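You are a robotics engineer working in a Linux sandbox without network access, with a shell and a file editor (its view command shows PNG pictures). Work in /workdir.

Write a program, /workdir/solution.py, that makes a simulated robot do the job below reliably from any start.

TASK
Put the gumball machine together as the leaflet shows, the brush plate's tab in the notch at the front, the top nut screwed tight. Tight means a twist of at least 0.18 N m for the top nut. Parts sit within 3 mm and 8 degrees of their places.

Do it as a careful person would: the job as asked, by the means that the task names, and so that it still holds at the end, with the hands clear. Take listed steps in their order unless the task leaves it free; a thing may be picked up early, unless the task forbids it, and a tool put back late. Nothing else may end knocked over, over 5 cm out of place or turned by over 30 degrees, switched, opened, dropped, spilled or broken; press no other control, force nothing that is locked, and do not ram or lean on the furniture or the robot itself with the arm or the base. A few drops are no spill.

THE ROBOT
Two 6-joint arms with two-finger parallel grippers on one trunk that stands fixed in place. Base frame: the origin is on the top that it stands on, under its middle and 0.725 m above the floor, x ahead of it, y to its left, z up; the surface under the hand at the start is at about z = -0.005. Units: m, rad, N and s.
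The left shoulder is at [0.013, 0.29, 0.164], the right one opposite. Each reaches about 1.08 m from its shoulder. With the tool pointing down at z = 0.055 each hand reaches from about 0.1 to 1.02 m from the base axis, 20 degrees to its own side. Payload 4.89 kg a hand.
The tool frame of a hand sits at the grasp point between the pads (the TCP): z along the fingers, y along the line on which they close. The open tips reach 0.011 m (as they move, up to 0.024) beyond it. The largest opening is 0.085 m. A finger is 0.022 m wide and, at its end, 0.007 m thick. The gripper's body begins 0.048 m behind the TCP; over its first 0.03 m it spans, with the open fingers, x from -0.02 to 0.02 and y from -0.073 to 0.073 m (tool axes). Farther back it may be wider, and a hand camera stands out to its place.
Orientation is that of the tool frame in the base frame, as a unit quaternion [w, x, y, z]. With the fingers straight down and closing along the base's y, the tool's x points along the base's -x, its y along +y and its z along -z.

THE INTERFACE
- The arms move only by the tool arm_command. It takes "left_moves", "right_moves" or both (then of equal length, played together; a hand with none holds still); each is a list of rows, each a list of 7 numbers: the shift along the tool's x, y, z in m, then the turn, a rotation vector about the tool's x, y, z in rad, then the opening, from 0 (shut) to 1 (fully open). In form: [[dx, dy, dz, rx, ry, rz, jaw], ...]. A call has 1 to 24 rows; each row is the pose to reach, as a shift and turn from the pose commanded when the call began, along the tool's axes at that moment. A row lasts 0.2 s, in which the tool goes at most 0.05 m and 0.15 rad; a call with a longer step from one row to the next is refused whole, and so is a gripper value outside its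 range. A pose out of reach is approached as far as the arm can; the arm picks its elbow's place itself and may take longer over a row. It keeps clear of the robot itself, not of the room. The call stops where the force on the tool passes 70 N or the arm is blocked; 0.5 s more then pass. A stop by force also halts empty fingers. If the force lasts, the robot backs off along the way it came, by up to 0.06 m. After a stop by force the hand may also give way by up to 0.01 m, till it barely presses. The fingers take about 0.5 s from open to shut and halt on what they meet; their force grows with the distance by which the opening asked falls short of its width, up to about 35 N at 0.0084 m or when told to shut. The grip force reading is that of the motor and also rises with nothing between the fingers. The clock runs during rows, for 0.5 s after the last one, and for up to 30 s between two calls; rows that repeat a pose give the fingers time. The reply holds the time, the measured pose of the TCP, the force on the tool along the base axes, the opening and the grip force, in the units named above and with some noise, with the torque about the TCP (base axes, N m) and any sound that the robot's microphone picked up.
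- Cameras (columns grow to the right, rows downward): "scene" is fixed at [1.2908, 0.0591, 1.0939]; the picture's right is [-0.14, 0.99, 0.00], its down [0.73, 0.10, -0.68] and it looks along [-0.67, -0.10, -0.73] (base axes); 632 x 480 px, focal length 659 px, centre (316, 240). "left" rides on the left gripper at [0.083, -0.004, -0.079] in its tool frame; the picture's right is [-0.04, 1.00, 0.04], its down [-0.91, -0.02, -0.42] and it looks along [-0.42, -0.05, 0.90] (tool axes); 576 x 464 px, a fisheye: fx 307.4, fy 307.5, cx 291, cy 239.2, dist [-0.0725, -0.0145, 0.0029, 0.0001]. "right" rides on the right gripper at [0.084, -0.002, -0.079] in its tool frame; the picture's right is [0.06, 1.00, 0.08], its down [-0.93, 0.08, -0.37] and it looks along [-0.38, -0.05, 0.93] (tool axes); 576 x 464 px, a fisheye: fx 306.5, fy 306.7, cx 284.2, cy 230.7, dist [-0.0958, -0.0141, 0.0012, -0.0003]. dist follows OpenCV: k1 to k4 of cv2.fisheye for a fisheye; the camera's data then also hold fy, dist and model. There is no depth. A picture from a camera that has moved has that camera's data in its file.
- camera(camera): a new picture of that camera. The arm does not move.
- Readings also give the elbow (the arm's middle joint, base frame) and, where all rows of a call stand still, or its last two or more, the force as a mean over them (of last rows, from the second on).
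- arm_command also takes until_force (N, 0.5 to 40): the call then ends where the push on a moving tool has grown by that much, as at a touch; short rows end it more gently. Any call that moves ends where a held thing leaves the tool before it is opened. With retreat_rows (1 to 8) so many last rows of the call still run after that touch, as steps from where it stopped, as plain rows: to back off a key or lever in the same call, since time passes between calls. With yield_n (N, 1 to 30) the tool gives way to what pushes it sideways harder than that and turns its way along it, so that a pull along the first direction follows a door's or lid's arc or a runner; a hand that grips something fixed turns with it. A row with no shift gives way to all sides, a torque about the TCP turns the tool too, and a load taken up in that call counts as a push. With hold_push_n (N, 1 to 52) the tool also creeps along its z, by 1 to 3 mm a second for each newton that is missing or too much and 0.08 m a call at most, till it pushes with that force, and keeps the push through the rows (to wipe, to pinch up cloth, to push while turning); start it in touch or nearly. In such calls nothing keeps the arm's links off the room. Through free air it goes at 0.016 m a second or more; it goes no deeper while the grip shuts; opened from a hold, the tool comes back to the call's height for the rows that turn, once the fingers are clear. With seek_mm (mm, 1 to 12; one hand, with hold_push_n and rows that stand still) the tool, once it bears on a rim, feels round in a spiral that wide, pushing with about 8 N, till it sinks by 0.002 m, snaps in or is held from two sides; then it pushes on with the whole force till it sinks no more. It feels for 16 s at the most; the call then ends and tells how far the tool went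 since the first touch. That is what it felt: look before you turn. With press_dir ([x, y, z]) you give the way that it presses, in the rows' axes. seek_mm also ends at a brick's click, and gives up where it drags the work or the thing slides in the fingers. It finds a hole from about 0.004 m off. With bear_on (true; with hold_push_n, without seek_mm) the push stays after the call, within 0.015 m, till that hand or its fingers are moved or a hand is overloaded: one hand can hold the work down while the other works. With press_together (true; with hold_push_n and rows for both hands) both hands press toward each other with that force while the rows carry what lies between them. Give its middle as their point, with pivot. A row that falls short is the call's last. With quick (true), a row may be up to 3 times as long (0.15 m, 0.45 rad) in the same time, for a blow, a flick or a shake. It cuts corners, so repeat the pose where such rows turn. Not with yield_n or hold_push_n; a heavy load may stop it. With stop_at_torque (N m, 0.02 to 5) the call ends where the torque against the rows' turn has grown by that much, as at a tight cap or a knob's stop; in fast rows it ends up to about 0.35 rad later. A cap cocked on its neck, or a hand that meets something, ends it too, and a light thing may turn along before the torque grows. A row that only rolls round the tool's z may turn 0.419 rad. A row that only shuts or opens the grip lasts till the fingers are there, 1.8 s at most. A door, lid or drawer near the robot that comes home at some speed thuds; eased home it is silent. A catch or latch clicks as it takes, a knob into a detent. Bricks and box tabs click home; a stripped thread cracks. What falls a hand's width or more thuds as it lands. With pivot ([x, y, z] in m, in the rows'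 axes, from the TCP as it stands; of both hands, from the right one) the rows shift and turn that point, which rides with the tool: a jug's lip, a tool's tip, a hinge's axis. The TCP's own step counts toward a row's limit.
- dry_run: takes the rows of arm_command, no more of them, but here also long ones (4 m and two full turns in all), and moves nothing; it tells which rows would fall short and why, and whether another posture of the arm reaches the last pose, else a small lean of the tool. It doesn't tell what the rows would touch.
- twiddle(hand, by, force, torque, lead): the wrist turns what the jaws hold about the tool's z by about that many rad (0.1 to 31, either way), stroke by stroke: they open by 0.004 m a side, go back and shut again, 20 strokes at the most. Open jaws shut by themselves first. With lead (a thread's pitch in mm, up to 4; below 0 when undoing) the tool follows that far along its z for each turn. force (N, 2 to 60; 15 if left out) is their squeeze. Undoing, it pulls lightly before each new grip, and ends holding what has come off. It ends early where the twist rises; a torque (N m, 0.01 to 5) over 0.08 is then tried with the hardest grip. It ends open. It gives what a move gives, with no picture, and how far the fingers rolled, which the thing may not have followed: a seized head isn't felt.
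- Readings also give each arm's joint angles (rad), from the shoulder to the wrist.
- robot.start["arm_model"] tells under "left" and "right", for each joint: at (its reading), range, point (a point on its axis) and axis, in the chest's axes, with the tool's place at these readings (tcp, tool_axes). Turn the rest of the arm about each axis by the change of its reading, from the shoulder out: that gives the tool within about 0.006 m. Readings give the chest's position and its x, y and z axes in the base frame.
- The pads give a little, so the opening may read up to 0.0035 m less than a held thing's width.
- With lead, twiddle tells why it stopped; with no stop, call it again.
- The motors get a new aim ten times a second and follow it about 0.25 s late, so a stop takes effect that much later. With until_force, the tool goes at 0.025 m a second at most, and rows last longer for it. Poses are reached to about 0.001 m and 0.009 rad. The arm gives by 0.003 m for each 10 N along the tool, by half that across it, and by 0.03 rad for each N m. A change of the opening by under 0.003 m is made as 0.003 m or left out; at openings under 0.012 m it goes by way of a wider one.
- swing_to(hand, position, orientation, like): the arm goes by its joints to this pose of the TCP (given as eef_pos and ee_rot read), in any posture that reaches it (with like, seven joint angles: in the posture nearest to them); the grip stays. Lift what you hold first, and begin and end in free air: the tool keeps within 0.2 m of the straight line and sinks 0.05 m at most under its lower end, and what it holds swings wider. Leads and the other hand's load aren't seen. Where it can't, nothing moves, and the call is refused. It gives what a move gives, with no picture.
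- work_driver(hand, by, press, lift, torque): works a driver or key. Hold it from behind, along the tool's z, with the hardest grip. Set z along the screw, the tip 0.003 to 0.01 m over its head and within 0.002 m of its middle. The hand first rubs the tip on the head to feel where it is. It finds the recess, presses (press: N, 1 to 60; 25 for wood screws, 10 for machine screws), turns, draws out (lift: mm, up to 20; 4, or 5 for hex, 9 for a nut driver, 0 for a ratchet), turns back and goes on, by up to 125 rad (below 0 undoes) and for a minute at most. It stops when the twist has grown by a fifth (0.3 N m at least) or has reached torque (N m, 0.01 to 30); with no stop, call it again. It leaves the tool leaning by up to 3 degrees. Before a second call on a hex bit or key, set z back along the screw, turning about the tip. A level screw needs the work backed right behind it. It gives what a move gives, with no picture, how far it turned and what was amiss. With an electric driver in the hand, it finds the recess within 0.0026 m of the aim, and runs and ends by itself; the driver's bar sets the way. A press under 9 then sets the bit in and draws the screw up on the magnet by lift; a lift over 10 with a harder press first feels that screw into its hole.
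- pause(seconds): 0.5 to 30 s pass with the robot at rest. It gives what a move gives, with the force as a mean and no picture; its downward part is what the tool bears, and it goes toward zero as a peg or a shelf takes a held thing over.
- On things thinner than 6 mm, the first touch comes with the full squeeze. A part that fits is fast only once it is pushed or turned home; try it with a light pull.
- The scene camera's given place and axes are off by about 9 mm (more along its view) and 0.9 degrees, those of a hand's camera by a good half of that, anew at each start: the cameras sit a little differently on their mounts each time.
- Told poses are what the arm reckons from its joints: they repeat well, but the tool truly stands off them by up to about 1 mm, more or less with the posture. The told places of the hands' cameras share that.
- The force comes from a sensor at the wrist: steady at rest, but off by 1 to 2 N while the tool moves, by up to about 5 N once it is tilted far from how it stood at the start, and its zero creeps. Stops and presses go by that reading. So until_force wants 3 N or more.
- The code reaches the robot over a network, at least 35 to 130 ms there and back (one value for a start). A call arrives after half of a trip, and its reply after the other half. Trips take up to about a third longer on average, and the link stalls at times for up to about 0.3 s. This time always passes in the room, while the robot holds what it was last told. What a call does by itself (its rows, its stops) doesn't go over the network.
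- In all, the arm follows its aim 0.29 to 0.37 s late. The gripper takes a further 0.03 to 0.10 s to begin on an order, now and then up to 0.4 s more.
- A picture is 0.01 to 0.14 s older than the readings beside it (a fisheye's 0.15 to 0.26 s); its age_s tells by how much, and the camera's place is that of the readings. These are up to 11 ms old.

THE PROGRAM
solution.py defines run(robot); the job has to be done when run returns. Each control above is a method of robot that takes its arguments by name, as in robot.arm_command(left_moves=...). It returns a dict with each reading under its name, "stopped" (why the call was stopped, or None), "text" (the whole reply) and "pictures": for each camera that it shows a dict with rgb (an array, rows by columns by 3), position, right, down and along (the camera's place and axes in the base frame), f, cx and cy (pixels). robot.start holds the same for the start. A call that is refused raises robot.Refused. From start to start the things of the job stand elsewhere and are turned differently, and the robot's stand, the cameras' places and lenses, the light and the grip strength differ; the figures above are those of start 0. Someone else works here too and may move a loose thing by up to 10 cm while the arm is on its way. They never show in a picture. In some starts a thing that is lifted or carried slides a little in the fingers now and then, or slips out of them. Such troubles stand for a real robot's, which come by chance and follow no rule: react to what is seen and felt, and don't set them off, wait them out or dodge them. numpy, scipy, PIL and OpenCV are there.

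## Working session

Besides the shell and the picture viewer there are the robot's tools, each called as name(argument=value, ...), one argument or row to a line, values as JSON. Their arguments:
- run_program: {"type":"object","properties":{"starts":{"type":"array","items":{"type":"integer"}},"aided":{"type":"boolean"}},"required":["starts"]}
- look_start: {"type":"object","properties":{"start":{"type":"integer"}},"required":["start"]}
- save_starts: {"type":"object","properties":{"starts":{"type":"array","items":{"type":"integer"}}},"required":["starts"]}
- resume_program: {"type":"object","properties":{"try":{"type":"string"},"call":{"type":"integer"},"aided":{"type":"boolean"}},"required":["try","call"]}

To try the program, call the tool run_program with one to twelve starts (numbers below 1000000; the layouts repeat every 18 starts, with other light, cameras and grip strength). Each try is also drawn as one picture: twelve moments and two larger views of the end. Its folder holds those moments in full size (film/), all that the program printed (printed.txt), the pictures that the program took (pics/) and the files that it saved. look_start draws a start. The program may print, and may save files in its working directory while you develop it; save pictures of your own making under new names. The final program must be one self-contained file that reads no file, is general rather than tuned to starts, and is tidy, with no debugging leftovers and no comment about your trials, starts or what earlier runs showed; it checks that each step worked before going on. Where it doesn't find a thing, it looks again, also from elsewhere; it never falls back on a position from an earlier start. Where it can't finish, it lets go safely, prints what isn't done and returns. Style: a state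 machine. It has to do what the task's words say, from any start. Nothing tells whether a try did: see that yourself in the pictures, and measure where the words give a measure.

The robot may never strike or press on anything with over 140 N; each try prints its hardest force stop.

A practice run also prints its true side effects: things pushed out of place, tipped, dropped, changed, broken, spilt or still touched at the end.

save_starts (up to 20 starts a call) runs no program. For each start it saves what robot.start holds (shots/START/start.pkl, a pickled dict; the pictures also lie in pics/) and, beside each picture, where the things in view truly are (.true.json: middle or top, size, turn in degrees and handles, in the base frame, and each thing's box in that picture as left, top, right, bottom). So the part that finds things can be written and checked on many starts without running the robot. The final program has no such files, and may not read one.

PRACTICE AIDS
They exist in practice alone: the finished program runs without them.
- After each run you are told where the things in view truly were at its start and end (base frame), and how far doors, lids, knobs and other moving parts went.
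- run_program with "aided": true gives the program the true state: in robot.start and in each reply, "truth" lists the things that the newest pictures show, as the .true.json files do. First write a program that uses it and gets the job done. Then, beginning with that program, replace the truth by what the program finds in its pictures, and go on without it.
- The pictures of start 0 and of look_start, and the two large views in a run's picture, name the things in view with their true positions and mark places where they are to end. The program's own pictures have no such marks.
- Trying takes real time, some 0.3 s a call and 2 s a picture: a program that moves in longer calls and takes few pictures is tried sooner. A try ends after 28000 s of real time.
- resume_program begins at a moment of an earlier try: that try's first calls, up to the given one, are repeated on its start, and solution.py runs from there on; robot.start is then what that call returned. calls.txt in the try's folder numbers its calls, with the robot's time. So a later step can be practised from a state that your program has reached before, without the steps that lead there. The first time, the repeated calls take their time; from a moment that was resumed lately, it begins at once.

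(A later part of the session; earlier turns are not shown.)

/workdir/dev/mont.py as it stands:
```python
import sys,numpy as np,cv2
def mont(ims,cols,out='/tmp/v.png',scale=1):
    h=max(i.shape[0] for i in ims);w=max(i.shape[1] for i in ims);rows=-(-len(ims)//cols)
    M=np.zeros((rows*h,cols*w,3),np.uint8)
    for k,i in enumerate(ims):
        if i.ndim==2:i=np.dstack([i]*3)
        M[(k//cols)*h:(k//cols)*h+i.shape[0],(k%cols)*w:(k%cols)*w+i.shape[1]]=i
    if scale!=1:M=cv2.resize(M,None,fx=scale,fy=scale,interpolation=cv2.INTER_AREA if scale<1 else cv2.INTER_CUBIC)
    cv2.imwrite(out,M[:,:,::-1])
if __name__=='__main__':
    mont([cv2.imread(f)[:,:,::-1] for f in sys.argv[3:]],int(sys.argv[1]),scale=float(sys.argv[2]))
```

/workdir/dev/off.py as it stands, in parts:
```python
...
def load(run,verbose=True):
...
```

```bash
cd /workdir && cat src/g_bench.py src/h_grips.py
```

```text
# ---------------------------------------------------------------------------------------------
# The bench: what stands where, and how the arms get about
# ---------------------------------------------------------------------------------------------

PARTS = (WHEEL, PLATE, SLEEVE, GASKET, GLOBE, LID, NUT)
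HIGH_WRIST = 0.66


class Bench:
    """things holds the base and the parts that lie on the table; built lists those on the machine."""

    def __init__(self, robot):
        self.link = Link(robot)
        self.hands = [Hand(self.link, side) for side in ("left", "right")]
        self.scale, self.table = 1.06, -0.005
        self.things, self.built, self.leaflets = {}, [], []

    def other(self, hand):
        return self.hands[hand is self.hands[0]]

    def view(self, hand, picture):
        balls = np.concatenate([hand.balls()[:2 + len(ARM_BALLS)], self.other(hand).balls(), MAST_BALLS])
        fingers = [apply(hand.pose(), corners) for corners in finger_solids(hand.read("width"))]
        return View(picture, hand.lens, balls, fingers)

    def look(self, hand):
        return self.view(hand, self.link.call("camera", camera=hand.side)["pictures"][hand.side])

    # Moving

    def space(self, hand, close_to=None, load=None, other=True):
        """The room for a hand. load is a thing in its tool frame; without other, that arm can make way."""
        posts = []
        for part, thing in self.things.items():
            sizes = [(part.radius, part.height)]
            if part is BASE:
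                sizes = [(80, 70), (48, 98), (8, 236)] + [(67, 200)] * (GLOBE in self.built)
            posts += [(*thing.position[:2], radius * self.scale * MM, thing.point(height)[2], part is close_to)
                      for radius, height in sizes]
        return Space(hand.arm, hand.shape(), load.balls() if load else np.zeros((0, 4)), self.table, posts,
                     [leaflet.planes() for leaflet in self.leaflets], self.other(hand).balls()[:None if other else 3])

    def travel(self, hand, stance, close_to=None, load=None):
        path = self.space(hand, close_to, load).path(hand.stance(), stance)
        if path is None:
            raise Trouble(f"no free way for the {hand.side} arm")
        hand.follow(path, 0.14 if load else 0.2)

    def make_way(self, hand, stances):
        """Put the other arm where it leaves this hand room for these stances and the ways between them."""
        idle = self.other(hand)
        route = np.concatenate([np.linspace(*leg, 6) for leg in itertools.pairwise([hand.stance(), *stances])])
        centres, radii = hand.arm.balls(route, hand.shape())
        parked = np.array([idle.stance()] + [(swing, reach, HIGH_WRIST, idle.stance()[TURN], 0)
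                                             for swing in np.arange(-2.6, 2.61, 0.13) for reach in (0.2, 0.4)])
        idle_centres, idle_radii = idle.arm.balls(parked, idle.shape())
        room = np.min(ball_gaps(idle_centres, centres.reshape(-1, 3), np.tile(radii, len(route))) - idle_radii, 1)
        space = self.space(idle)
        turning = np.linspace(parked * [0, 1, 1, 1, 1] + parked[0] * [1, 0, 0, 0, 0], parked, 12)[2:]
        free = self.space(idle, other=False).clearance(turning).min(0) > 0.02
        worth = np.minimum(room, 0.12) - 0.03 * np.abs(parked[:, SWING] - parked[0, SWING]) - 1.0 * ~free
        for best in np.argsort(-worth)[:3]:
            if worth[best] < min(room[0], 0.12) + 0.005:
                return
            path = space.path(parked[0], parked[best])
            if path:
                return idle.follow(path, 0.2)

    def look_at(self, point, distance, hands=None, taken=()):
        """A view of a point from above, from as far as can be from the views that were taken."""
        options = []
        for hand in hands or self.hands:
            yaws, leans = (values.ravel() for values in np.meshgrid(all_round(24), np.array([0, 25, 45]) * DEG))
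            axes = tool_axes(yaws, leans)
            eyes = point - distance * axes @ hand.mount[:3, 2]
            stances = hand.arm.stance(eyes - axes @ hand.mount[:3, 3], yaws, leans)
            room = self.space(hand, other=False).clearance(stances)
            worth = 4 * np.minimum(room, 0.04) - 0.06 * length((stances - hand.stance()) * STANCE_METRES)
            worth += np.min([length(eyes - view.eye) for view in taken] or [0], 0)
            options += [(worth[at], hand, stances[at]) for at in np.flatnonzero(room > 0.012)]
        for _, hand, stance in sorted(options, key=lambda option: -option[0])[:12:3]:
            with contextlib.suppress(Trouble):
                self.make_way(hand, [stance])
                self.travel(hand, stance)
                return self.look(hand)
        raise Trouble("no place to look from")

    # Finding

    def look_round(self):
        """Raise both hands over all that may stand on the table, look about, and calibrate the cameras."""
        views = {hand: [self.view(hand, self.link.robot.start["pictures"][hand.side])] for hand in self.hands}
        for hand in self.hands:
            start, high = hand.stance(), hand.stance()
            high[HEIGHT] = HIGH_WRIST
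            upward = np.linspace(start, high, 12)
            high[REACH] = np.clip(start[REACH], 0.3, 0.58) if start[REACH] > 0 else -0.22
            hand.follow([start, *upward[hand.arm.joints(upward)[1]][-1:], high], 0.2)
        for hand, own in views.items():
            stance = hand.stance()
            sense = 1 if stance[TURN] > 0 else -1
            for turn, lean in ((2.2, 40), (1.1, -5), (0, 45), (-1.1, -5), (-2.2, 40)):
                stance[[TURN, LEAN]] = sense * turn, lean * DEG
                with contextlib.suppress(Trouble):
                    self.travel(hand, stance)
                    own.append(self.look(hand))
            self.draw_in(hand)
            calibrate_aim(own)
            calibrate_place(own, hand.mount, hand.read("width"))
            for view in own:
                view.clear = view.unblocked()
            calibrate_colour(own)
        return sum(views.values(), [])

    def draw_in(self, hand):
        """Bring the hand upright and near its shoulder; an arm that reaches backward comes round to the front."""
        stance = hand.stance()
        backward = stance[REACH] < 0
        stance[[REACH, HEIGHT, LEAN]] = (-0.2, 0.74, 0) if backward else (0.35, HIGH_WRIST, 0)
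        self.travel(hand, stance)
        if backward:
            stance[REACH] = 0.2
            hand.swing_to(stance)

    def may_lie(self, part, place):
        """A part of this machine lies near its base (other nuts lie farther off), and not in another thing."""
        apart = {other: length((thing.position - place)[:2]) for other, thing in self.things.items()
                 if other is not part}
        return (apart.get(BASE, 0) < (0.48 if part is NUT else 0.65)
                and all(distance > other.radius * MM * (0.85 if other in (BASE, PLATE) else 1)
                        for other, distance in apart.items()))

    def find(self, part, views, near=None, loose=False):
        """Search the views for a part, anywhere or near a place; whether it was found."""
        def allowed(place):
            return self.may_lie(part, place) and (near is None or length((place - near)[:2]) < 0.16)

        thing = search(views, part, self.scale, self.table, allowed, loose)
        if thing:
            self.things[part] = thing
        return bool(thing)

    def hunt(self, parts, views, middle):
        """Find these parts, looking from ever more places round the middle where they don't show."""
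        spots = [middle + reach * out for reach, count in ((0, 1), (0.2, 5), (0.4, 9))
                 for out in heading(all_round(count))]

        def known(spot):
            points = spot + 0.07 * heading(all_round(12))
            return sum(np.mean(sample(view.clear * (view.paper < 0.5), view.pixels(points), cv2.INTER_NEAREST))
                       / length(view.eye - spot) ** 2 for view in views)

        missing = [part for part in parts if not self.find(part, views)]
        while missing and spots:
            spots.sort(key=known)
            with contextlib.suppress(Trouble):
                views.append(self.look_at(spots.pop(0), 0.36 if {BASE, GLOBE}.isdisjoint(missing) else 0.46))
                missing = [part for part in missing if not self.find(part, views)]
        if missing:
            raise Trouble("not found: " + ", ".join(part.name for part in missing))

    def survey(self):
        views = self.look_round()
        self.leaflets = find_leaflets(views)
        plain = [self.things[part] for part in (BASE, WHEEL, LID, GASKET) if self.find(part, views, loose=True)]
        if plain:
            self.scale, self.table = np.median([(thing.scale, thing.position[2]) for thing in plain], 0)
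        self.find(GLOBE, views)
        self.hunt([BASE], views, np.array([0.45, 0, self.table]))
        self.hunt([GLOBE, WHEEL, LID, GASKET, SLEEVE, PLATE, NUT], views + self.measure_base(views),
                  self.things[BASE].position)

    def measure_base(self, far_views=()):
        """Take the base's size, height and front from close by; the views that were taken for it."""
        views = []
        while len(views) < 6:
            views.append(self.look_at(self.things[BASE].point(70), 0.34, taken=views))
            base = self.things[BASE].fitted(views, (0.01, 0.01, 0.001, 0, 0, 0.1, 0.005), 0.006)
            if base.judged(views[-1:]).agreement < 0.4:
                views = views[-1:]
                self.hunt([BASE], views, base.position)
                far_views = []
                continue
            sides = [replace(base, pose=base.pose @ upright((0, 0, 0), turn)) for turn in all_round(4)]
            chrome = [np.mean([0.5] + [1 - red for view in [*views, *far_views] for red in face_colours(side, view)])
                      for side in sides]
            if len(views) >= 3 and np.diff(np.sort(chrome))[-1] > 0.25:
                self.things[BASE] = sides[np.argmax(chrome)]
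                self.scale, self.table = base.scale, base.position[2]
                return views
        raise Trouble("the front of the base was not made out")


def face_colours(base, view):
    """Which points on the base's front are red in a view: on the coin plate, none are."""
    points = at_height(polyline((62, -15), (62, 15)), 42) * MM
    facing = unit(apply(inverse(base.pose), view.eye) - points * base.scale)[:, 0] > 0.12
    pixels = view.pixels(apply(base.sized, points))
    return np.float32(sample(view.red, pixels, cv2.INTER_NEAREST))[
        facing & (sample(view.clear, pixels, cv2.INTER_NEAREST) > 0)]


# ---------------------------------------------------------------------------------------------
# How each part is held, and where it goes (mm at scale 1)
# ---------------------------------------------------------------------------------------------

@dataclass
class Step:
    part: Part
    holds: tuple        # each a lean of the hand (degrees) and how far the pads' lowest corner passes the axis
    width: float        # of what the pads close on
    aside: float        # of the grip from the part's axis: rings are taken by their wall
    low: float          # height of the pads' lowest corner on the part
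    entry: float        # height on the machine at which the part's foot meets its guide
    seat: float         # height on the machine at which it ends


FROM_ABOVE = (0, -11)
STEPS = [
    Step(WHEEL, ((56, 6), (50, 0)), 14, 0, 12.3, 227, 70.3),
    Step(PLATE, ((56, 5), (50, 0)), 24, 0, 5.5, 227, 82),
    Step(SLEEVE, ((31, -3), (45, 6)), 14.3, 0, 54, 227, 97.5),
    Step(GASKET, ((56, 2), (42, 0)), 8.2, 50.3, 2, 94, 70.3),
    Step(GLOBE, ((42, -1), FROM_ABOVE), 4, 48.3, 102.5, 94, 77.7),
    Step(LID, ((50, 4), (35, -1), FROM_ABOVE), 23.8, 0, 20, 227, 186),
    Step(NUT, (FROM_ABOVE,), 24, 0, 4, 227, 217)]
HOVER = 0.1


@dataclass
class Grip:
    """A way to hold a step's part. side tells on which side of a ring's axis the hand is."""
    hand: Hand
    step: Step
    hold: tuple
    side: int
    pick_yaw: float = 0.0
    place_yaw: float = 0.0

    @property
    def lean(self):
        return self.hold[0] * DEG

    def stance(self, foot, yaw, scale):
        """The stances that hold the part upright with its foot there; foot and yaw broadcast."""
        corner = (-PAD_HALF_WIDTH, -self.side * self.step.aside * scale * MM, pad_tip(self.step.width * scale * MM))
        place = foot + self.step.low * scale * MM * UP - self.hold[1] * MM * heading(yaw)
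        return self.hand.arm.stance(place - tool_axes(yaw, self.lean) @ corner, yaw, self.lean)


def room_for(bench, grip, close_to, feet, yaws):
    """The least clearance of a grip over these places of the part's foot, for each yaw."""
    stances = grip.stance(np.array(feet)[:, None], yaws, bench.scale)
    space = bench.space(grip.hand, close_to, other=False)
    space.in_tool = grip.hand.shape(grip.step.width * MM + 0.014)
    return space.clearance(stances).min(0), stances


def possible_grips(bench, step):
    """Grips with which one hand can take the part from the table to its seat, the best first."""
    thing, base, yaws = bench.things[step.part], bench.things[BASE], all_round(48)
    turns = yaws
    if step.part.period:
        turns = yaw_of(base.pose) - yaw_of(thing.pose) + np.arange(0, 360, step.part.period) * DEG
    options = []
    for hand, hold, side in itertools.product(bench.hands, step.holds, (1, -1) if step.aside else (0,)):
        grip = Grip(hand, step, hold, side)
        pick_room, picks = room_for(bench, grip, step.part, [thing.position, thing.position + HOVER * UP], yaws)
        place_room, places = room_for(bench, grip, BASE, [base.point(step.seat), base.point(275)], yaws + turns[0])
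        ends = (np.arange(48)[:, None] + np.rint((turns - turns[0]) / yaws[1]).astype(int)) % 48
        room = np.minimum(pick_room[:, None], place_room[ends])
        pick_turn, place_turn = picks[0, :, TURN, None], places[0, ends, TURN]
        worth = (np.minimum(room, 0.035) + 0.1 * np.minimum(place_room[ends], 0.06) - 0.012 * step.holds.index(hold)
                 - 0.001 * (np.abs(pick_turn - place_turn) + 0.5 * pick_turn ** 2 + place_turn ** 2))
        worth -= 0.03 * np.maximum(1 - hand.arm.joints(places[1])[0][ends, 2], 0)
        pick, turn = np.unravel_index(np.argmax(worth), worth.shape)
        if room[pick, turn] > 0.004:
            options.append((worth[pick, turn], room[pick, turn],
                            replace(grip, pick_yaw=yaws[pick], place_yaw=yaws[pick] + turns[turn])))
    return sorted(options, key=lambda option: -option[0])
```

```bash
cd /workdir && cat src/i_job.py dev/wrap.py dev/build.sh dev/pics.py; cat /tmp/probe.py
```

```text
# ---------------------------------------------------------------------------------------------
# The job
# ---------------------------------------------------------------------------------------------

class State(Enum):
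    SURVEY = auto()
    CHOOSE = auto()
    APPROACH = auto()
    GRASP = auto()
    CARRY = auto()
    AIM = auto()
    LOWER = auto()
    RELEASE = auto()
    PRESS = auto()
    INSPECT = auto()
    TIGHTEN = auto()
    RECOVER = auto()
    FINISH = auto()
    DONE = auto()


TAPS = np.concatenate([0.0007 * ring * heading(all_round(6 * ring)) for ring in (1, 2, 3)])


class Job:
    def __init__(self, robot):
        self.bench = Bench(robot)
        self.state = State.SURVEY
        self.grip = self.held = None

    def run(self):
        while self.state is not State.DONE:
            self.state = self.act()

    def act(self):
        try:
            return getattr(self, self.state.name.lower())()
        except Trouble as trouble:
            print(f"{self.state.name}: {trouble}")
            return State.RECOVER

    @property
    def step(self):
        return STEPS[len(self.bench.built)]

    @property
    def hand(self):
        return self.grip.hand

    @property
    def base(self):
        return self.bench.things[BASE]

    def metres(self, size):
        return size * self.bench.scale * MM

    def load(self):
        """The held part in the base frame."""
        return replace(self.held, pose=self.hand.pose() @ self.held.pose)

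    def survey(self):
        self.bench.survey()
        return State.CHOOSE

    def choose(self):
        grips = possible_grips(self.bench, self.step)
        if not grips:
            raise Trouble("no grip")
        self.grip = grips[0][2]
        return State.APPROACH

    def over_part(self, height):
        return self.grip.stance(self.bench.things[self.step.part].position + height * UP, self.grip.pick_yaw,
                                self.bench.scale)

    def approach(self):
        bench, hand, part = self.bench, self.hand, self.step.part
        over_rod = self.grip.stance(self.base.point(250), self.grip.place_yaw, bench.scale)
        bench.make_way(hand, [self.over_part(HOVER), self.over_part(0), over_rod])
        hand.opening = MAX_OPENING
        for height in (HOVER, 0.035):
            bench.travel(hand, self.over_part(height), close_to=part)
            view, was = bench.look(hand), bench.things[part]
            thing = was.fitted([view], (0.01, 0.01, 0, 0, 0, 0.2 * bool(part.period), 0), 0.007)
            note("seen", thing, was)
            if thing.agreement < 0.45:
                bench.hunt([part], [view], was.position)
                return State.CHOOSE
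            bench.things[part] = thing
        return State.GRASP

    def grasp(self):
        bench, hand, step = self.bench, self.hand, self.step
        hand.grip(self.metres(step.width) + 0.016)
        goal = hand.arm.pose(self.over_part(0))
        hand.move(shifted(goal, 0.025 * UP))
        if hand.feel(goal[:3, 3] - hand.pose()[:3, 3], 4):
            note("touch", hand.pose()[2, 3] - goal[2, 3])
            if hand.pose()[2, 3] > goal[2, 3] + 0.003:
                raise Trouble(f"the fingers met something above the {step.part.name}")
            hand.move(shifted(hand.pose(), 0.002 * UP))
        width = hand.grip(0)
        note("width", width, self.metres(step.width))
        thing = bench.things.pop(step.part)
        self.held = replace(thing, pose=inverse(hand.pose()) @ thing.pose)
        self.check_hold(bench.look(hand))
        hand.move(shifted(hand.pose(), 0.02 * UP), 0.04)
        hand.move(shifted(goal, HOVER * UP), rest=2)
        self.check_hold(bench.look(hand))
        return State.CARRY

    def check_hold(self, view):
        """See how the part sits between the fingers."""
        tool, load, step = self.hand.pose(), self.load(), self.step
        pivot = frame(load.point(step.low + 5) + self.grip.side * self.metres(step.aside) * tool[:3, 1],
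                      tool[:3, :3] @ tool_axes(0, self.grip.lean).T)
        thing = load.fitted([view], (0.002, 0.0005, 0.002, 0.5 * DEG, 3 * DEG, 3 * DEG * bool(step.part.period), 0),
                            0.005, pivot)
        note("held", thing, load, pivot)
        if thing.agreement > 0.4:
            self.held = replace(thing, pose=inverse(tool) @ thing.pose)

    def holding_at(self, height):
        """The tool's pose that holds the part upright on the machine's axis, with its foot at this height."""
        tool = frame(axes=tool_axes(self.grip.place_yaw, self.grip.lean))
        tool = turned(tool, np.cross((tool @ self.held.pose)[:3, 2], UP), np.zeros(3))
        if self.step.part is PLATE:
            tool = turned(tool, (yaw_of(self.base.pose) - yaw_of(tool @ self.held.pose)) * UP, np.zeros(3))
        return shifted(tool, self.base.point(height) - (tool @ self.held.pose)[:3, 3])

    def carry(self):
        self.bench.travel(self.hand, self.hand.arm.stance_of(self.holding_at(255)), load=self.held)
        return State.AIM

    def look_past(self, view):
        """Two views of the machine past the held part, with the hand turned as it is for this view."""
        bench, hand, above = self.bench, self.hand, self.hand.pose()
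        shifts = np.concatenate([reach * heading(all_round(18)) for reach in (0.06, 0.09, 0.12)])
        stances = np.array([hand.arm.stance_of(shifted(above, shift)) for shift in shifts])
        free = bench.space(hand, load=self.held).clearance(np.linspace(hand.stance(), stances, 6)[1:]).min(0) > 0.004
        view = view.without(self.load().solids())
        sight = free * [replace(self.base, pose=shifted(self.base.pose, -shift)).outline(view)[3] for shift in shifts]
        worth = np.outer(sight, sight) * np.minimum(length(shifts - shifts[:, None]), 0.15)
        views = []
        for chosen in np.unravel_index(np.argmax(worth), worth.shape):
            bench.travel(hand, stances[chosen], load=self.held)
            views.append(bench.look(hand).without(self.load().solids()))
        return views

    def aim(self):
        bench, hand = self.bench, self.hand
        view = bench.look(hand)
        self.check_hold(view)
        views = self.look_past(view)
        base = self.base.fitted(views, (0.01, 0.01, 0.002, 0, 0, 0.03, 0), 0.005)
        note("base", base, self.base)
        for view in views:
            note("  single", base.fitted([view], (0.01, 0.01, 0, 0, 0, 0.03, 0), 0.002), base)
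        if base.agreement > 0.3:
            bench.things[BASE] = base
        bench.travel(hand, hand.arm.stance_of(self.holding_at(255)), load=self.held)
        self.check_hold(bench.look(hand))
        hand.move(self.holding_at(232), 0.05, rest=3)
        bench.look(hand)
        return State.LOWER

    def height(self):
        """Where the held part's foot is on the machine."""
        return (self.load().position[2] - self.base.position[2]) / self.metres(1)

    def lower(self):
        hand, step = self.hand, self.step
        hand.move(self.holding_at(step.entry + 5), rest=3)
        view = self.bench.look(hand)
        self.check_hold(view)
        if step.aside:
            base = self.base.fitted([view.without(self.load().solids())], (0.002, 0.002, 0, 0, 0, 0, 0), 0.002)
            note("collar", base, self.base)
        hand.move(self.holding_at(step.entry + 3), rest=2)
        stuck, shifts = np.inf, []
        for _ in range(40):
            hand.feel(self.metres(step.seat - 4 - self.height()) * UP, 4)
            note("lower", round(self.height(), 1), hand.read("force"), hand.read("moment"), hand.pose()[:2, 3])
            if self.height() < step.seat + 7 or step.part in (GASKET, NUT):
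                break
            if self.height() < stuck - 2:
                stuck, middle, shifts = self.height(), shifted(hand.pose(), 0.002 * UP), list(TAPS)
            hand.move(shifted(middle, shifts.pop(0)), rest=1)
        tru(self, step.part.name)
        self.bench.look(hand)
        return State.TIGHTEN if step.part is NUT else State.RELEASE

    def release(self):
        bench, hand, step = self.bench, self.hand, self.step
        hand.move(shifted(hand.pose(), 0.0005 * UP))
        hand.grip(self.metres(step.width) + 0.012)
        if step.part is GASKET:
            return State.PRESS
        return State.INSPECT

    def press(self):
        hand, axes = self.hand, tool_axes(self.grip.place_yaw, self.grip.lean)

        def tips_at(aside, height):
            return frame(self.base.point(height) + aside - axes @ (-PAD_HALF_WIDTH, 0, PAD_TIP), axes)

        hand.move(shifted(hand.pose(), 0.012 * UP))
        hand.grip(0)
        for side in self.grip.side * np.array([1, -1, 1, -1]):
            aside = side * (self.metres(45.1) + 0.014) * axes[:, 1]
            hand.move(tips_at(aside, 104), rest=2)
            hand.feel(-self.metres(34) * UP, 6)
            note("press", (hand.pose()[2, 3] - tips_at(aside, 0)[2, 3]) / self.metres(1), hand.read("force"))
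            hand.move(tips_at(aside, 104))
            tru(self, "gasket")
            hand.move(tips_at(0.04 * heading(self.grip.place_yaw), 106))
        return State.INSPECT

    def inspect(self):
        bench, hand, step = self.bench, self.hand, self.step
        hand.move(shifted(hand.pose(), self.metres(250 - self.height()) * UP), rest=2)
        bench.look(hand)
        tru(self, step.part.name)
        bench.built.append(step.part)
        self.held = None
        return State.CHOOSE

    def tighten(self):
        return State.DONE

    def recover(self):
        return State.DONE


def run(robot):
    Job(robot).run()


# ---- development wrapper ----
import pickle,time,os,sys,glob,traceback
np.set_printoptions(precision=4,suppress=True,linewidth=200)
class Dv: calls=0;robot=None;pics=0;job=None;stop=None;resume=None;scene=()
def _ids(): return {**{'P'+k:v for k,v in globals().items() if isinstance(v,Part)},**{'S%d'%i:s for i,s in enumerate(STEPS)},**{'T'+s.name:s for s in State},**{'C'+k:v for k,v in globals().items() if isinstance(v,type) and v.__module__==Part.__module__},'robot':Dv.robot}
def dump(o,f):
    I={id(v):k for k,v in _ids().items() if v is not None}
    class P(pickle.Pickler):
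        def persistent_id(s,x): return I.get(id(x))
    with open(f,'wb') as h: P(h).dump(o)
def undump(f):
    I=_ids()
    class U(pickle.Unpickler):
        def persistent_load(s,k): return I[k]
    return U(open(f,'rb')).load()
Lens.__getstate__=lambda s:{**{k:v for k,v in vars(s).items() if k!='all_rays'},'_shape':s.all_rays.shape}
def _set(s,d): h,w,_=d.pop('_shape');vars(s).update(d);s.all_rays=s.rays(np.stack(np.meshgrid(np.arange(w),np.arange(h)),-1))
Lens.__setstate__=_set
View.__getstate__=lambda s:{k:v for k,v in vars(s).items() if k in('rgb','lens','told','balls','solids')}
def _setv(s,d): vars(s).update(d);s.smooth=cv2.GaussianBlur(s.rgb.astype(np.float32),(0,0),0.8);s.clear=s.unblocked()
View.__setstate__=_setv
def note(tag,*a):
    if a and isinstance(a[0],Thing):
        t,w=a[:2];R=a[2][:3,:3] if len(a)>2 else np.eye(3)
        print('   ',tag,t.part.name,'pic',Dv.pics-1,'agree %.2f seen %.2f'%(t.agreement,t.seen),'shift',((t.position-w.position)@R*1e3).round(2),'turn',(rotation_vector(t.pose[:3,:3]@w.pose[:3,:3].T)@R/DEG).round(2),'at',t.position)
    else: print('   ',tag,*a)
_call=Link.call
def call(s,control,**k):
    Dv.calls+=1;r=_call(s,control,**k)
    with open('replies.txt','a') as f: f.write(f'--- {Dv.calls} {control} { {a:b for a,b in k.items() if "moves" not in a} }\n{r.get("text")}\n')
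    for l in r.get('text','').split('\n'):
        if re_sound(l): print('    !',Dv.calls,l)
    return r
def re_sound(l): return any(w in l for w in('sound','heard','click','thud','crack','left the','slip'))
Link.call=call
_look=Bench.look
def look(s,hand):
    v=_look(s,hand);j=Dv.job
    dump(dict(view=v,side=hand.side,tool=hand.pose(),state=j.state.name,things=s.things,built=s.built,held=j.held,grip=j.grip and {k:v for k,v in vars(j.grip).items() if k!='hand'},scale=s.scale,table=s.table,call=Dv.calls,readings={k:v for k,v in s.link.readings.items() if k not in('pictures','arm_model')}),'pic%03d.pkl'%Dv.pics);Dv.pics+=1
    return v
Bench.look=look
_act=Job.act
def act(s):
    n=len(s.bench.built)
    rd=s.bench.link.readings;s.bench.link.readings={k:v for k,v in rd.items() if k!='pictures'}
    dump((s,Dv.calls,Dv.pics),'state%d.pkl'%Dv.calls) if not os.path.exists('state%d.pkl'%Dv.calls) else None
    print('[call %d t %.0f real %.0f] %d %s'%(Dv.calls,rd['time'],time.time()-Dv.t0,n,s.state.name),flush=True)
    if Dv.stop and (n,s.state.name)==Dv.stop and Dv.acted: return State.DONE
    Dv.acted=True
    r=_act(s)
    if s.state is State.CHOOSE and s.grip: print('    grip',s.grip.hand.side,{k:round(v/DEG) if isinstance(v,float) else v for k,v in vars(s.grip).items() if k not in('hand','step')})
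    return r
Job.act=act
def run(robot):
    Dv.robot=robot;Dv.t0=time.time();Dv.acted=False
    if Dv.resume:
        Dv.job,Dv.calls,Dv.pics=undump(glob.glob('/workdir/runs/%s*/state%d.pkl'%Dv.resume)[0]);Dv.job.bench.link.readings=robot.start
    else: Dv.job=Job(robot)
    try: (probe if 'probe' in globals() else Job.run)(Dv.job)
    except Exception: traceback.print_exc(file=sys.stdout)
def tru(j,*names):
    r=j.bench.link.call('camera',camera='scene')
    print('    TRUE',[(t['name'],t['centre'],t['foot_top_z'],t['yaw']) for t in r.get('truth',[]) if any(n in t['name'] for n in names)])
#!/bin/bash
# usage: build.sh "python statements" [extra file]
cd /workdir; cat src/*.py dev/wrap.py $2 > solution.py; echo "$1" >> solution.py; python -c "import ast;ast.parse(open('solution.py').read())"
exec(open('/workdir/dev/off.py').read())
exec(open('/workdir/dev/wrap.py').read())
def pic(run,i): return undump(glob.glob(f'/workdir/runs/{run}*/pic{i:03d}.pkl')[0])
def held(p): return replace(p['held'],pose=p['tool']@p['held'].pose)
def show(run,I,cols=3,scale=.8): mont([pic(run,i)['view'].rgb for i in I],cols,scale=scale)
if len(sys.argv)>2 and sys.argv[0].endswith('pics.py'):
    if os.path.exists('/tmp/v.png'): os.remove('/tmp/v.png')
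    show(sys.argv[1],[int(a) for a in sys.argv[2:]])
def state(run,c): return undump(glob.glob(f'/workdir/runs/{run}*/state{c}.pkl')[0])[0]
def probe(j):
    if j.state.name=='SURVEY': j.state=j.act();j.bench.built=list(PARTS[:3])
    while j.state.name not in('TIGHTEN','DONE'): j.state=j.act()
    j.act();h=j.hand;B=j.bench
    def say(r): print([l for l in r['text'].split('\n') if not l.startswith(('left','right','chest'))],round(j.height(),1),h.pose()[:3,3],h.read('force'),h.read('moment'))
    for a in (-2.4,2.4,2.4):
        p=h.pose();c=j.load().position
        say(h.play([turned(p,-x*UP,c) for x in np.linspace(0,a,21)[1:]],hold_push_n=4));tru(j,'top nut')
    print('pull',h.feel(.003*UP,3),j.height(),h.read('force'))
```

```bash
cd /workdir && cat src/f_find.py dev/off.py dev/t_none.py; ls runs; ls start0/pics; python -c "
import json;d=json.load(open('shots/0/pics/000_scene.true.json')) if False else None"; ls shots/0 shots/0/pics
```

```text
# ---------------------------------------------------------------------------------------------
# The search for things on the table
# ---------------------------------------------------------------------------------------------

MAP_CORNER, MAP_CELL, MAP_SHAPE = np.array([-0.3, -1.2]), 0.003, (500, 800)


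def votes(view, part, scale, table):
    """A map of the table: each edge in the view votes for the place where the part's mark would touch it."""
    image = view.smooth @ np.float32(part.mark.shade[:3])
    slopes = [np.int16(cv2.Sobel(image, -1, *order)) for order in ((1, 0), (0, 1))]
    rows, columns = np.nonzero(cv2.Canny(*slopes, 10, 16, L2gradient=True) * view.clear)
    pixels, outward = np.column_stack([columns, rows]), -unit(np.dstack(slopes)[rows, columns])
    rays = view.rays(pixels)
    normals = unit(np.cross(view.rays(pixels + outward @ QUARTER_TURN), rays))
    starts = view.eye - scale * part.mark.support(normals)
    distances = (table - starts[:, 2]) / np.minimum(rays[:, 2], -0.01)
    cells = (starts[:, :2] + distances[:, None] * rays[:, :2] - MAP_CORNER) / MAP_CELL
    on_table = sample(view.table, pixels + 4 * outward, cv2.INTER_NEAREST) > 0
    weights = distances * np.where(on_table | (part is BASE), 1, 0.15)
    return np.histogram2d(*cells.T, MAP_SHAPE, [(-0.5, size - 0.5) for size in MAP_SHAPE], weights=weights)[0]


def likely_places(views, part, scale, table):
    """Places where the part may stand, the likeliest first."""
    tally = np.float32(sum(votes(view, part, scale, table) for view in views))
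    width = 1 + part.radius / 70
    tally = cv2.GaussianBlur(tally, (0, 0), width) - cv2.GaussianBlur(tally, (0, 0), 4 * width)
    peaks = np.argwhere((tally == cv2.dilate(tally, np.ones((9, 9)))) & (tally > 0.1 * tally.max()))
    return at_height(MAP_CORNER + MAP_CELL * peaks[np.argsort(-tally[tuple(peaks.T)])], table)


def share_of(views, points, mask):
    """The share of the points, over all views that have them in sight, at which a view's mask is set."""
    hits = sights = 0
    for view in views:
        pixels = view.pixels(points)
        clear = sample(view.clear, pixels, cv2.INTER_NEAREST) > 0
        hits, sights = hits + np.sum(sample(mask(view), pixels, cv2.INTER_NEAREST)[clear] > 0), sights + clear.sum()
    return hits / max(sights, 1)


def merit(thing, views):
    """How sure it is that the thing stands there: its edges agree, and bare table lies round it."""
    def share(radius, height, mask):
        return share_of(views, apply(thing.sized, at_height(circle(radius), height) * MM), mask)

    bare = share(thing.part.radius + 10, 0, lambda view: view.table)
    coloured = thing.part is not LID or share(35, 14, lambda view: view.red) > 0.4
    return coloured * thing.agreement * min(1, 0.3 + 1.6 * bare) * min(1, thing.seen + 0.3)


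def nearest_views(views, thing):
    return sorted((view for view in views if thing.outline(view)[3] > 0.5),
                  key=lambda view: length(view.eye - thing.position))[:5]


def search(views, part, scale, table, allowed, loose=False):
    """The part on the table, at a place that is allowed, or None. With loose, scale and table are guesses."""
    spread = (0.01, 0.01, 0.005 * loose, 0, 0, 0.2 * bool(part.period), 0.05 * loose)
    best, least = None, 0.5
    for place in list(filter(allowed, likely_places(views, part, scale, table)))[:10]:
        things = [Thing(part, upright(place, yaw * DEG), scale) for yaw in np.arange(0, part.period or 1, 6)]
        nearest = nearest_views(views, things[0])
        if len(nearest) > 1 or (nearest and length(nearest[0].eye - place) < 0.45):
            thing = max(things, key=lambda thing: thing.promise(nearest[:3], 0.003)).fitted(nearest, spread, 0.005)
            if merit(thing, nearest) > least:
                best, least = thing, merit(thing, nearest)
    return best


@dataclass
class Leaflet:
    """A sheet that leans over a foot sheet: x, y, the azimuth that it faces, and its width."""
    x: float
    y: float
    facing: float
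    width: float

    FRONT = np.array([0.229, 0, 0])                             # in widths; both sheets begin here
    SHEETS = np.array([(-0.364, 0, 0.632), (-0.458, 0, 0)])

    def placed(self, points):
        return apply(upright((self.x, self.y, -0.005), self.facing), self.width * np.array(points))

    def corners(self, margin=0.0):
        """The corners of both sheets (2 x 4 x 3, in widths), grown by a margin."""
        grown = margin / self.width
        return np.array([[self.FRONT + far * sheet + (2 * far - 1) * grown * unit(sheet) + (0, side * (0.5 + grown), 0)
                          for far, side in ((0, -1), (0, 1), (1, 1), (1, -1))] for sheet in self.SHEETS])

    def border(self, margin):
        corners = self.corners(margin)
        return np.linspace(corners, np.roll(corners, 1, 1), 9, axis=1)[:, 1:-1].reshape(2, -1, 3)

    def planes(self):
        slopes = np.array([0, 30, 60, 90, 120, 145, 171.5])[:, None] * DEG
        normals = np.concatenate([np.cos(slopes) * heading(self.facing) + np.sin(slopes) * UP,
                                  heading(self.facing + np.array([-1, 1]) * np.pi / 2)])
        return np.column_stack([normals, np.max(self.placed(self.corners()) @ normals.T, (0, 1))])

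    def contrast(self, views, margin):
        """How much more like paper the views look just inside of its outline than just outside."""
        inside, outside = (self.placed(self.border(side * margin)).reshape(-1, 3) for side in (-1, 1))
        eyes = np.array([view.eye for view in views])[:, None]
        rays, free = outside - eyes, True
        for corners in self.placed(self.corners()):
            sides = np.cross(corners - eyes, np.roll(corners, 1, 0) - eyes) @ rays.transpose(0, 2, 1)
            free = free & (np.abs(np.sign(sides).sum(1)) < 4)
        total, count = 0, 20
        for view, chosen in zip(views, free):
            pixels = view.pixels([inside[chosen], outside[chosen]])
            clear = sample(view.clear, pixels, cv2.INTER_NEAREST).all(0)
            total, count = total + np.sum((1, -1) @ sample(view.paper, pixels)[:, clear]), count + clear.sum()
        return total / count


def find_leaflets(views):
    cell = 0.02
    grid = MAP_CORNER - 0.2 + cell * np.moveaxis(np.indices((85, 140)), 0, -1)
    layers = []
    for height in np.arange(-0.04, 0.33, cell):
        pixels = [view.pixels(np.insert(grid, 2, height, -1)) for view in views]
        clear = np.array([sample(view.clear, at, cv2.INTER_NEAREST) for view, at in zip(views, pixels)])
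        paper = np.array([sample(view.paper, at) for view, at in zip(views, pixels)])
        layers.append((np.sum(clear * paper, 0) / (clear.sum(0) + 0.5)) ** 2)
    templates = [Leaflet(0, 0, facing, 0.42) for facing in all_round(48)]
    scores = np.array([sum(-side * np.roll(layers[z + 2], (-x, -y), (0, 1)) for side in (-1, 1)
                           for x, y, z in np.rint(leaflet.placed(leaflet.border(0.035 * side)[0]) / cell).astype(int))
                       for leaflet in templates])
    peaks = np.argwhere(scores == ndimage.maximum_filter(scores, 7, mode="wrap"))
    fits = []
    for turn, row, column in peaks[np.argsort(-scores[tuple(peaks.T)])[:10]]:
        values = np.array([*grid[row, column], templates[turn].facing, 0.42])
        for margin in (0.025, 0.01):
            fit = optimize.minimize(
                lambda values: -Leaflet(*values).contrast(views, margin), values, method="Nelder-Mead",
                options=dict(initial_simplex=values + margin * np.eye(5, 4, -1) * [1, 1, 4, 1], maxfev=70))
            values = fit.x
        leaflet = Leaflet(*values)
        face = leaflet.placed([leaflet.border(-margin)[0] for margin in np.linspace(0.02, 0.12, 8)])
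        fits.append((-fit.fun * min(1, share_of(views, face, lambda view: view.ink) / 0.1), leaflet))
    leaflets = []
    for score, leaflet in sorted(fits, key=lambda fit: -fit[0]):
        if score > 0.3 and all(np.hypot(leaflet.x - other.x, leaflet.y - other.y) > 0.3 for other in leaflets):
            leaflets.append(leaflet)
    return leaflets
import pickle,sys,glob,time,os;sys.path.insert(0,'/workdir/dev')
from mont import *
for f in sorted(glob.glob('/workdir/src/*.py')): exec(compile(open(f).read(),f,'exec'))
np.set_printoptions(precision=4,suppress=True,linewidth=170)
def toolpose(p,h=None):
    r=p['readings'];h=h or p['cam'];return frame(r[h+'_eef_pos'],Rotation.from_quat(np.roll(r[h+'_ee_rot'],-1)).as_matrix())
def load(run,verbose=True):
    D=pickle.load(open(glob.glob(f'/workdir/runs/{run}*/log.pkl')[0],'rb'))
    D['lens']={c:Lens(p) for c,p in D['start']['pictures'].items() if c!='scene'}
    D['V']=[View(p,D['lens'][p['cam']]) if p['cam']!='scene' else None for p in D['log']]
    for cam in('left','right'):
        I=[i for i,p in enumerate(D['log']) if p['cam']==cam and p['tag'] in('start','around')];V=[D['V'][i] for i in I]
        for v in V: v.clear[cv2.blur(v.rgb.max(2),(5,5))<35]=0
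        n=calibrate_aim(V);m=calibrate_place(V,inverse(toolpose(D['log'][I[0]]))@V[0].told,D['log'][I[1]]['readings'][cam+'_width'])
        c=V[0].lens.correction
        if verbose: print(cam,n,m,c[:3,3]*1e3,rotation_vector(c[:3,:3])/DEG)
    return D
from cam0 import plane
def side(D,i,c,ur,vr,res,g=5,gam=.8):
    v=D['V'][i];c=np.array(c,float);a=azimuth(v.eye-c)
    print(i,'elev %.0f dist %.3f'%(np.degrees(np.arcsin(unit(v.eye-c)[2])),length(v.eye-c)))
    return plane(D['log'][i],c,heading(a+np.pi/2),UP,ur,vr,res,gam,g,v.pixels)
def top(D,i,c,a,r,res,g=5,gam=.8):
    return plane(D['log'][i],c,heading(np.array(a)),heading(np.array(a+np.pi/2)),(-r,r),(-r,r),res,gam,g,D['V'][i].pixels)
def crop(v,c,r,K):
    u=v.pixels(np.array(c));return cv2.resize(cv2.getRectSubPix(v.rgb,(2*r,2*r),tuple(map(float,np.rint(u)+.5))),None,fx=K,fy=K,interpolation=cv2.INTER_CUBIC)
def cached(run):
    """load with calibration cached"""
    d=glob.glob(f'/workdir/runs/{run}*/log.pkl')[0];f=d.replace('log.pkl','cal.pkl')
    if not os.path.exists(f):
        D=load(run);pickle.dump({c:l.correction for c,l in D['lens'].items()},open(f,'wb'));return D
    D=pickle.load(open(d,'rb'));D['lens']={c:Lens(p) for c,p in D['start']['pictures'].items() if c!='scene'}
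    for c,m in pickle.load(open(f,'rb')).items():
        if c!='scene': D['lens'][c].correction=m
    D['V']=[View(p,D['lens'][p['cam']]) if p['cam']!='scene' else None for p in D['log']];return D
AROUND=[os.path.basename(d) for d in sorted(glob.glob('/workdir/runs/009_*')+glob.glob('/workdir/runs/010_*'))]
import json,re
TRUTH=json.load(open('/workdir/dev/truth.json'))
def truth(run): return TRUTH[str(int(re.search(r'start(\d+)',glob.glob(f'/workdir/runs/{run}*')[0])[1])%18)]
def true_scale(run): return truth(run)['globe']['size'][0]/.134
def plot(x,Y,title='',step=2,w=300,h=200):
    im=np.full((h,w,3),255,np.uint8);Y=np.reshape(Y,(len(x),-1));lo,hi=Y.min(),Y.max();X=lambda x_:(x_-x[0])/(x[-1]-x[0])*(w-10)+5
    for t in np.arange(np.ceil(x[0]/step)*step,x[-1],step): cv2.line(im,(int(X(t)),14),(int(X(t)),h-12),(215,215,215));cv2.putText(im,'%g'%t,(int(X(t))-7,h-2),0,.33,(0,0,0))
    for j in range(Y.shape[1]): cv2.polylines(im,[np.c_[X(x),h-14-(Y[:,j]-lo)/(hi-lo+1e-9)*(h-30)].astype(np.int32)],False,[(255,0,0),(0,160,0),(0,0,255),(0,0,0)][j%4],1,cv2.LINE_AA)
    cv2.putText(im,f'{title} [{lo:.0f},{hi:.0f}]',(4,11),0,.4,(0,0,0));return im
NAMES={'candy wheel':WHEEL,'brush plate':PLATE,'rod sleeve':SLEEVE,'gasket':GASKET,'globe':GLOBE,'gumball machine lid':LID,'top nut':NUT,'gumball machine base':BASE}
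def true_thing(run,name):
    t=truth(run)[name];k=true_scale(run);a=(t['yaw']-90)*DEG;c=np.array(t['centre'])-{'brush plate':.0165,'gumball machine base':.0063}.get(name,0)*k*heading(np.array(a));c[2]=t['foot_top_z'][0]
    return Thing(NAMES[name],upright(c,a),k)
class FakeLink: pass
def masked(run):
    D=cached(run);R=FakeLink();R.start=D['start'];B=Bench(R)
    for h in B.hands: h.lens=D['lens'][h.side]
    for i,p in enumerate(D['log']):
        B.link.readings=p['readings']
        if p['cam']!='scene': D['V'][i]=B.view(B.hands[p['cam']=='right'],p)
    for c in('left','right'): calibrate_colour([v for p,v in zip(D['log'],D['V']) if p['cam']==c and p['tag'] in('start','around')])
    D['HV']=[v for p,v in zip(D['log'],D['V']) if p['cam']!='scene' and p['tag'] in('start','around')];D['B']=B;return D
def overlay(v,ths,r=None,size=380):
    ths=ths if isinstance(ths,list) else [ths];P=np.concatenate([t.outline(v)[1] for t in ths]);c=np.rint((P.min(0)+P.max(0))/2) if len(P) else np.array([288,232]);r=r or (int(np.ptp(P,axis=0).max()/2+8) if len(P) else 200);K=size/(2*r)
    im=cv2.resize(cv2.getRectSubPix(v.rgb,(2*r,2*r),tuple(map(float,c+.5))),(size,size),interpolation=cv2.INTER_CUBIC)
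    for t in ths:
        e,px,nr,_=t.outline(v)
        if not len(px): continue
        fo,st=nearest_edges(v,px,nr,e.shades,1.5)
        for p,s in zip(px,st): cv2.circle(im,tuple(np.rint(((p-c-.5+r)*K-.5)*8).astype(int).tolist()),8,(0,255,255) if s>3 else (255,0,255),-1,cv2.LINE_AA,3)
    return im
exec(open('/workdir/dev/off.py').read())
def scene(r):
    D=pickle.load(open(f'/workdir/runs/{r}/log.pkl','rb'));R=FakeLink();R.start=D['start'];B=Bench(R);B.link.readings=D['log'][-1]['readings']
    P,L,B.scale,B.table=pickle.load(open(f'/workdir/runs/{r}/scene.pkl','rb'))
    B.things={p:Thing(p,P[p.name],B.scale) for p in (BASE,*PARTS) if p.name in P};B.leaflets=[Leaflet(**l) for l in L];return B
if __name__=='__main__':
  for r in AROUND[:18]:
    B=scene(r);base=B.things[BASE];print('layout',int(r.split('start')[1])%18,'base',base.position[:2],round(yaw_of(base.pose)/DEG))
    for s in STEPS:
        if not possible_grips(B,s):
            t=B.things[s.part];print('  ',s.part.name,t.position[:2],round(yaw_of(t.pose)/DEG))
            for h in B.hands:
                g=Grip(h,s,s.leans[0]*DEG,1 if s.aside else 0)
                a=room_for(B,g,s.part,[t.position,t.position+HOVER*UP],all_round(48))[0];b=room_for(B,g,BASE,[base.point(s.seat),base.point(250)],all_round(48))[0]
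                f=lambda a:''.join('#' if x>.004 else '_' if x==-1 else '.' for x in a)
                print('     ',h.side[0],f(a),f(b))
002_start13
003_start13
004_start6
006_start6
007_start6
008_start24
009_start108
009_start109
009_start110
009_start111
009_start112
009_start113
009_start114
009_start115
010_start116
010_start117
010_start118
010_start119
010_start120
010_start121
010_start122
010_start123
010_start124
010_start125
010_start8
011_start0
012_start0
013_start0
014_start0
015_start0
016_start0
016_start1
016_start2
017_start1
018_start1
019_start2
020_start1
000_left.json
000_left.png
000_right.json
000_right.png
000_scene.json
000_scene.png
shots/0:
pics
start.pkl

shots/0/pics:
000_left.json
000_left.png
000_left.true.json
000_right.json
000_right.png
000_right.true.json
000_scene.json
000_scene.png
000_scene.true.json
```

View /workdir/start0/pics/000_scene.png

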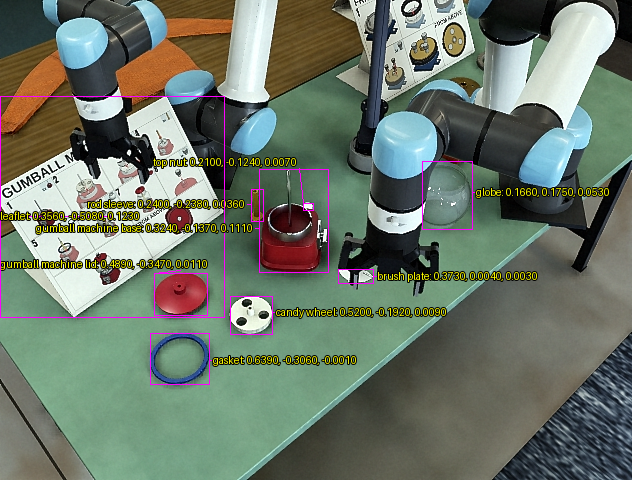

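```bash
cd /workdir && ls pics runs/002* runs/003* runs/004* runs/006* runs/007* runs/008* runs/003*/pics runs/004*/pics runs/008*/pics | head -150; ls /tmp/*.png; cat dev/cam0.py dev/mont.py
```

```text
pics:

runs/002_start13:
pics

runs/003_start13:
calls.txt
film
film.png
log.pkl
pics
printed.txt
solution.py

runs/003_start13/pics:
000_left.json
000_left.png
000_right.json
000_right.png
000_scene.json
000_scene.png
009_left.json
009_left.png
011_left.json
011_left.png
016_left.json
016_left.png
018_left.json
018_left.png
023_left.json
023_left.png
026_left.json
026_left.png
030_left.json
030_left.png
036_left.json
036_left.png
039_left.json
039_left.png
042_left.json
042_left.png
044_left.json
044_left.png
045_scene.json
045_scene.png
051_right.json
051_right.png
055_right.json
055_right.png
058_right.json
058_right.png
061_right.json
061_right.png
063_right.json
063_right.png
065_right.json
065_right.png
066_scene.json
066_scene.png

runs/004_start6:
calls.txt
film
film.png
log.pkl
pics
printed.txt
solution.py

runs/004_start6/pics:
000_left.json
000_left.png
000_right.json
000_right.png
000_scene.json
000_scene.png
006_left.json
006_left.png
009_left.json
009_left.png
011_left.json
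011_left.png
012_right.json
012_right.png
015_left.json
015_left.png
016_right.json
016_right.png
018_left.json
018_left.png
019_right.json
019_right.png
023_left.json
023_left.png
027_left.json
027_left.png
031_right.json
031_right.png
035_right.json
035_right.png

runs/006_start6:
cal.pkl
calls.txt
film
film.png
log.pkl
pics
printed.txt
solution.py

runs/007_start6:
calls.txt
film
film.png
pics
printed.txt
solution.py

runs/008_start24:
cal.pkl
calls.txt
film
film.png
log.pkl
pics
printed.txt
solution.py

runs/008_start24/pics:
000_left.json
000_left.png
000_right.json
000_right.png
000_scene.json
000_scene.png
005_left.json
005_left.png
007_left.json
007_left.png
010_left.json
010_left.png
012_left.json
012_left.png
015_left.json
015_left.png
019_right.json
019_right.png
021_right.json
021_right.png
/tmp/h0.png
/tmp/h1.png
/tmp/h2.png
/tmp/l.png
/tmp/m0.png
/tmp/m1.png
/tmp/m2.png
/tmp/v.png
/tmp/w.png
import numpy as np,cv2
def proj(p,X):
    R=np.c_[p['right'],p['down'],p['along']];c=(np.asarray(X)-p['position'])@R
    if 'dist' not in p: return np.stack([p['cx']+p['f']*c[...,0]/c[...,2],p['cy']+p['f']*c[...,1]/c[...,2]],-1)
    r=np.hypot(c[...,0],c[...,1])+1e-12;t=np.arctan2(r,c[...,2]);k=p['dist'];t2=t*t
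    d=t*(1+t2*(k[0]+t2*(k[1]+t2*(k[2]+t2*k[3]))))/r
    return np.stack([p['cx']+p['f']*d*c[...,0],p['cy']+p['fy']*d*c[...,1]],-1)
def plane(p,O,U,V,ur,vr,res=.25,gamma=1,grid=10,pr=None):
    u=np.arange(ur[0],ur[1],res);v=np.arange(vr[1],vr[0],-res);uu,vv=np.meshgrid(u,v)
    X=np.array(O)+uu[...,None]*1e-3*np.array(U)+vv[...,None]*1e-3*np.array(V)
    px=(pr(X) if pr else proj(p,X)).astype(np.float32);im=cv2.remap(p['rgb'],px[...,0],px[...,1],cv2.INTER_CUBIC)
    im=(255*(im/255.)**gamma).astype(np.uint8);o=im.copy()
    for a in range(int(np.ceil(ur[0]/grid))*grid,int(ur[1]),grid):
        x=int((a-ur[0])/res);cv2.line(o,(x,0),(x,im.shape[0]),(0,255,255),1);cv2.putText(im,str(a),(x+1,12),0,.38,(255,0,255));cv2.putText(o,str(a),(x+1,12),0,.38,(255,0,255))
    for a in range(int(np.ceil(vr[0]/grid))*grid,int(vr[1]),grid):
        y=int((vr[1]-a)/res);cv2.line(o,(0,y),(im.shape[1],y),(0,255,255),1);cv2.putText(im,str(a),(0,y-1),0,.38,(255,0,255));cv2.putText(o,str(a),(0,y-1),0,.38,(255,0,255))
    return cv2.addWeighted(im,.7,o,.3,0)
import sys,numpy as np,cv2
def mont(ims,cols,out='/tmp/v.png',scale=1):
    h=max(i.shape[0] for i in ims);w=max(i.shape[1] for i in ims);rows=-(-len(ims)//cols)
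    M=np.zeros((rows*h,cols*w,3),np.uint8)
    for k,i in enumerate(ims):
        if i.ndim==2:i=np.dstack([i]*3)
        M[(k//cols)*h:(k//cols)*h+i.shape[0],(k%cols)*w:(k%cols)*w+i.shape[1]]=i
    if scale!=1:M=cv2.resize(M,None,fx=scale,fy=scale,interpolation=cv2.INTER_AREA if scale<1 else cv2.INTER_CUBIC)
    cv2.imwrite(out,M[:,:,::-1])
if __name__=='__main__':
    mont([cv2.imread(f)[:,:,::-1] for f in sys.argv[3:]],int(sys.argv[1]),scale=float(sys.argv[2]))
```

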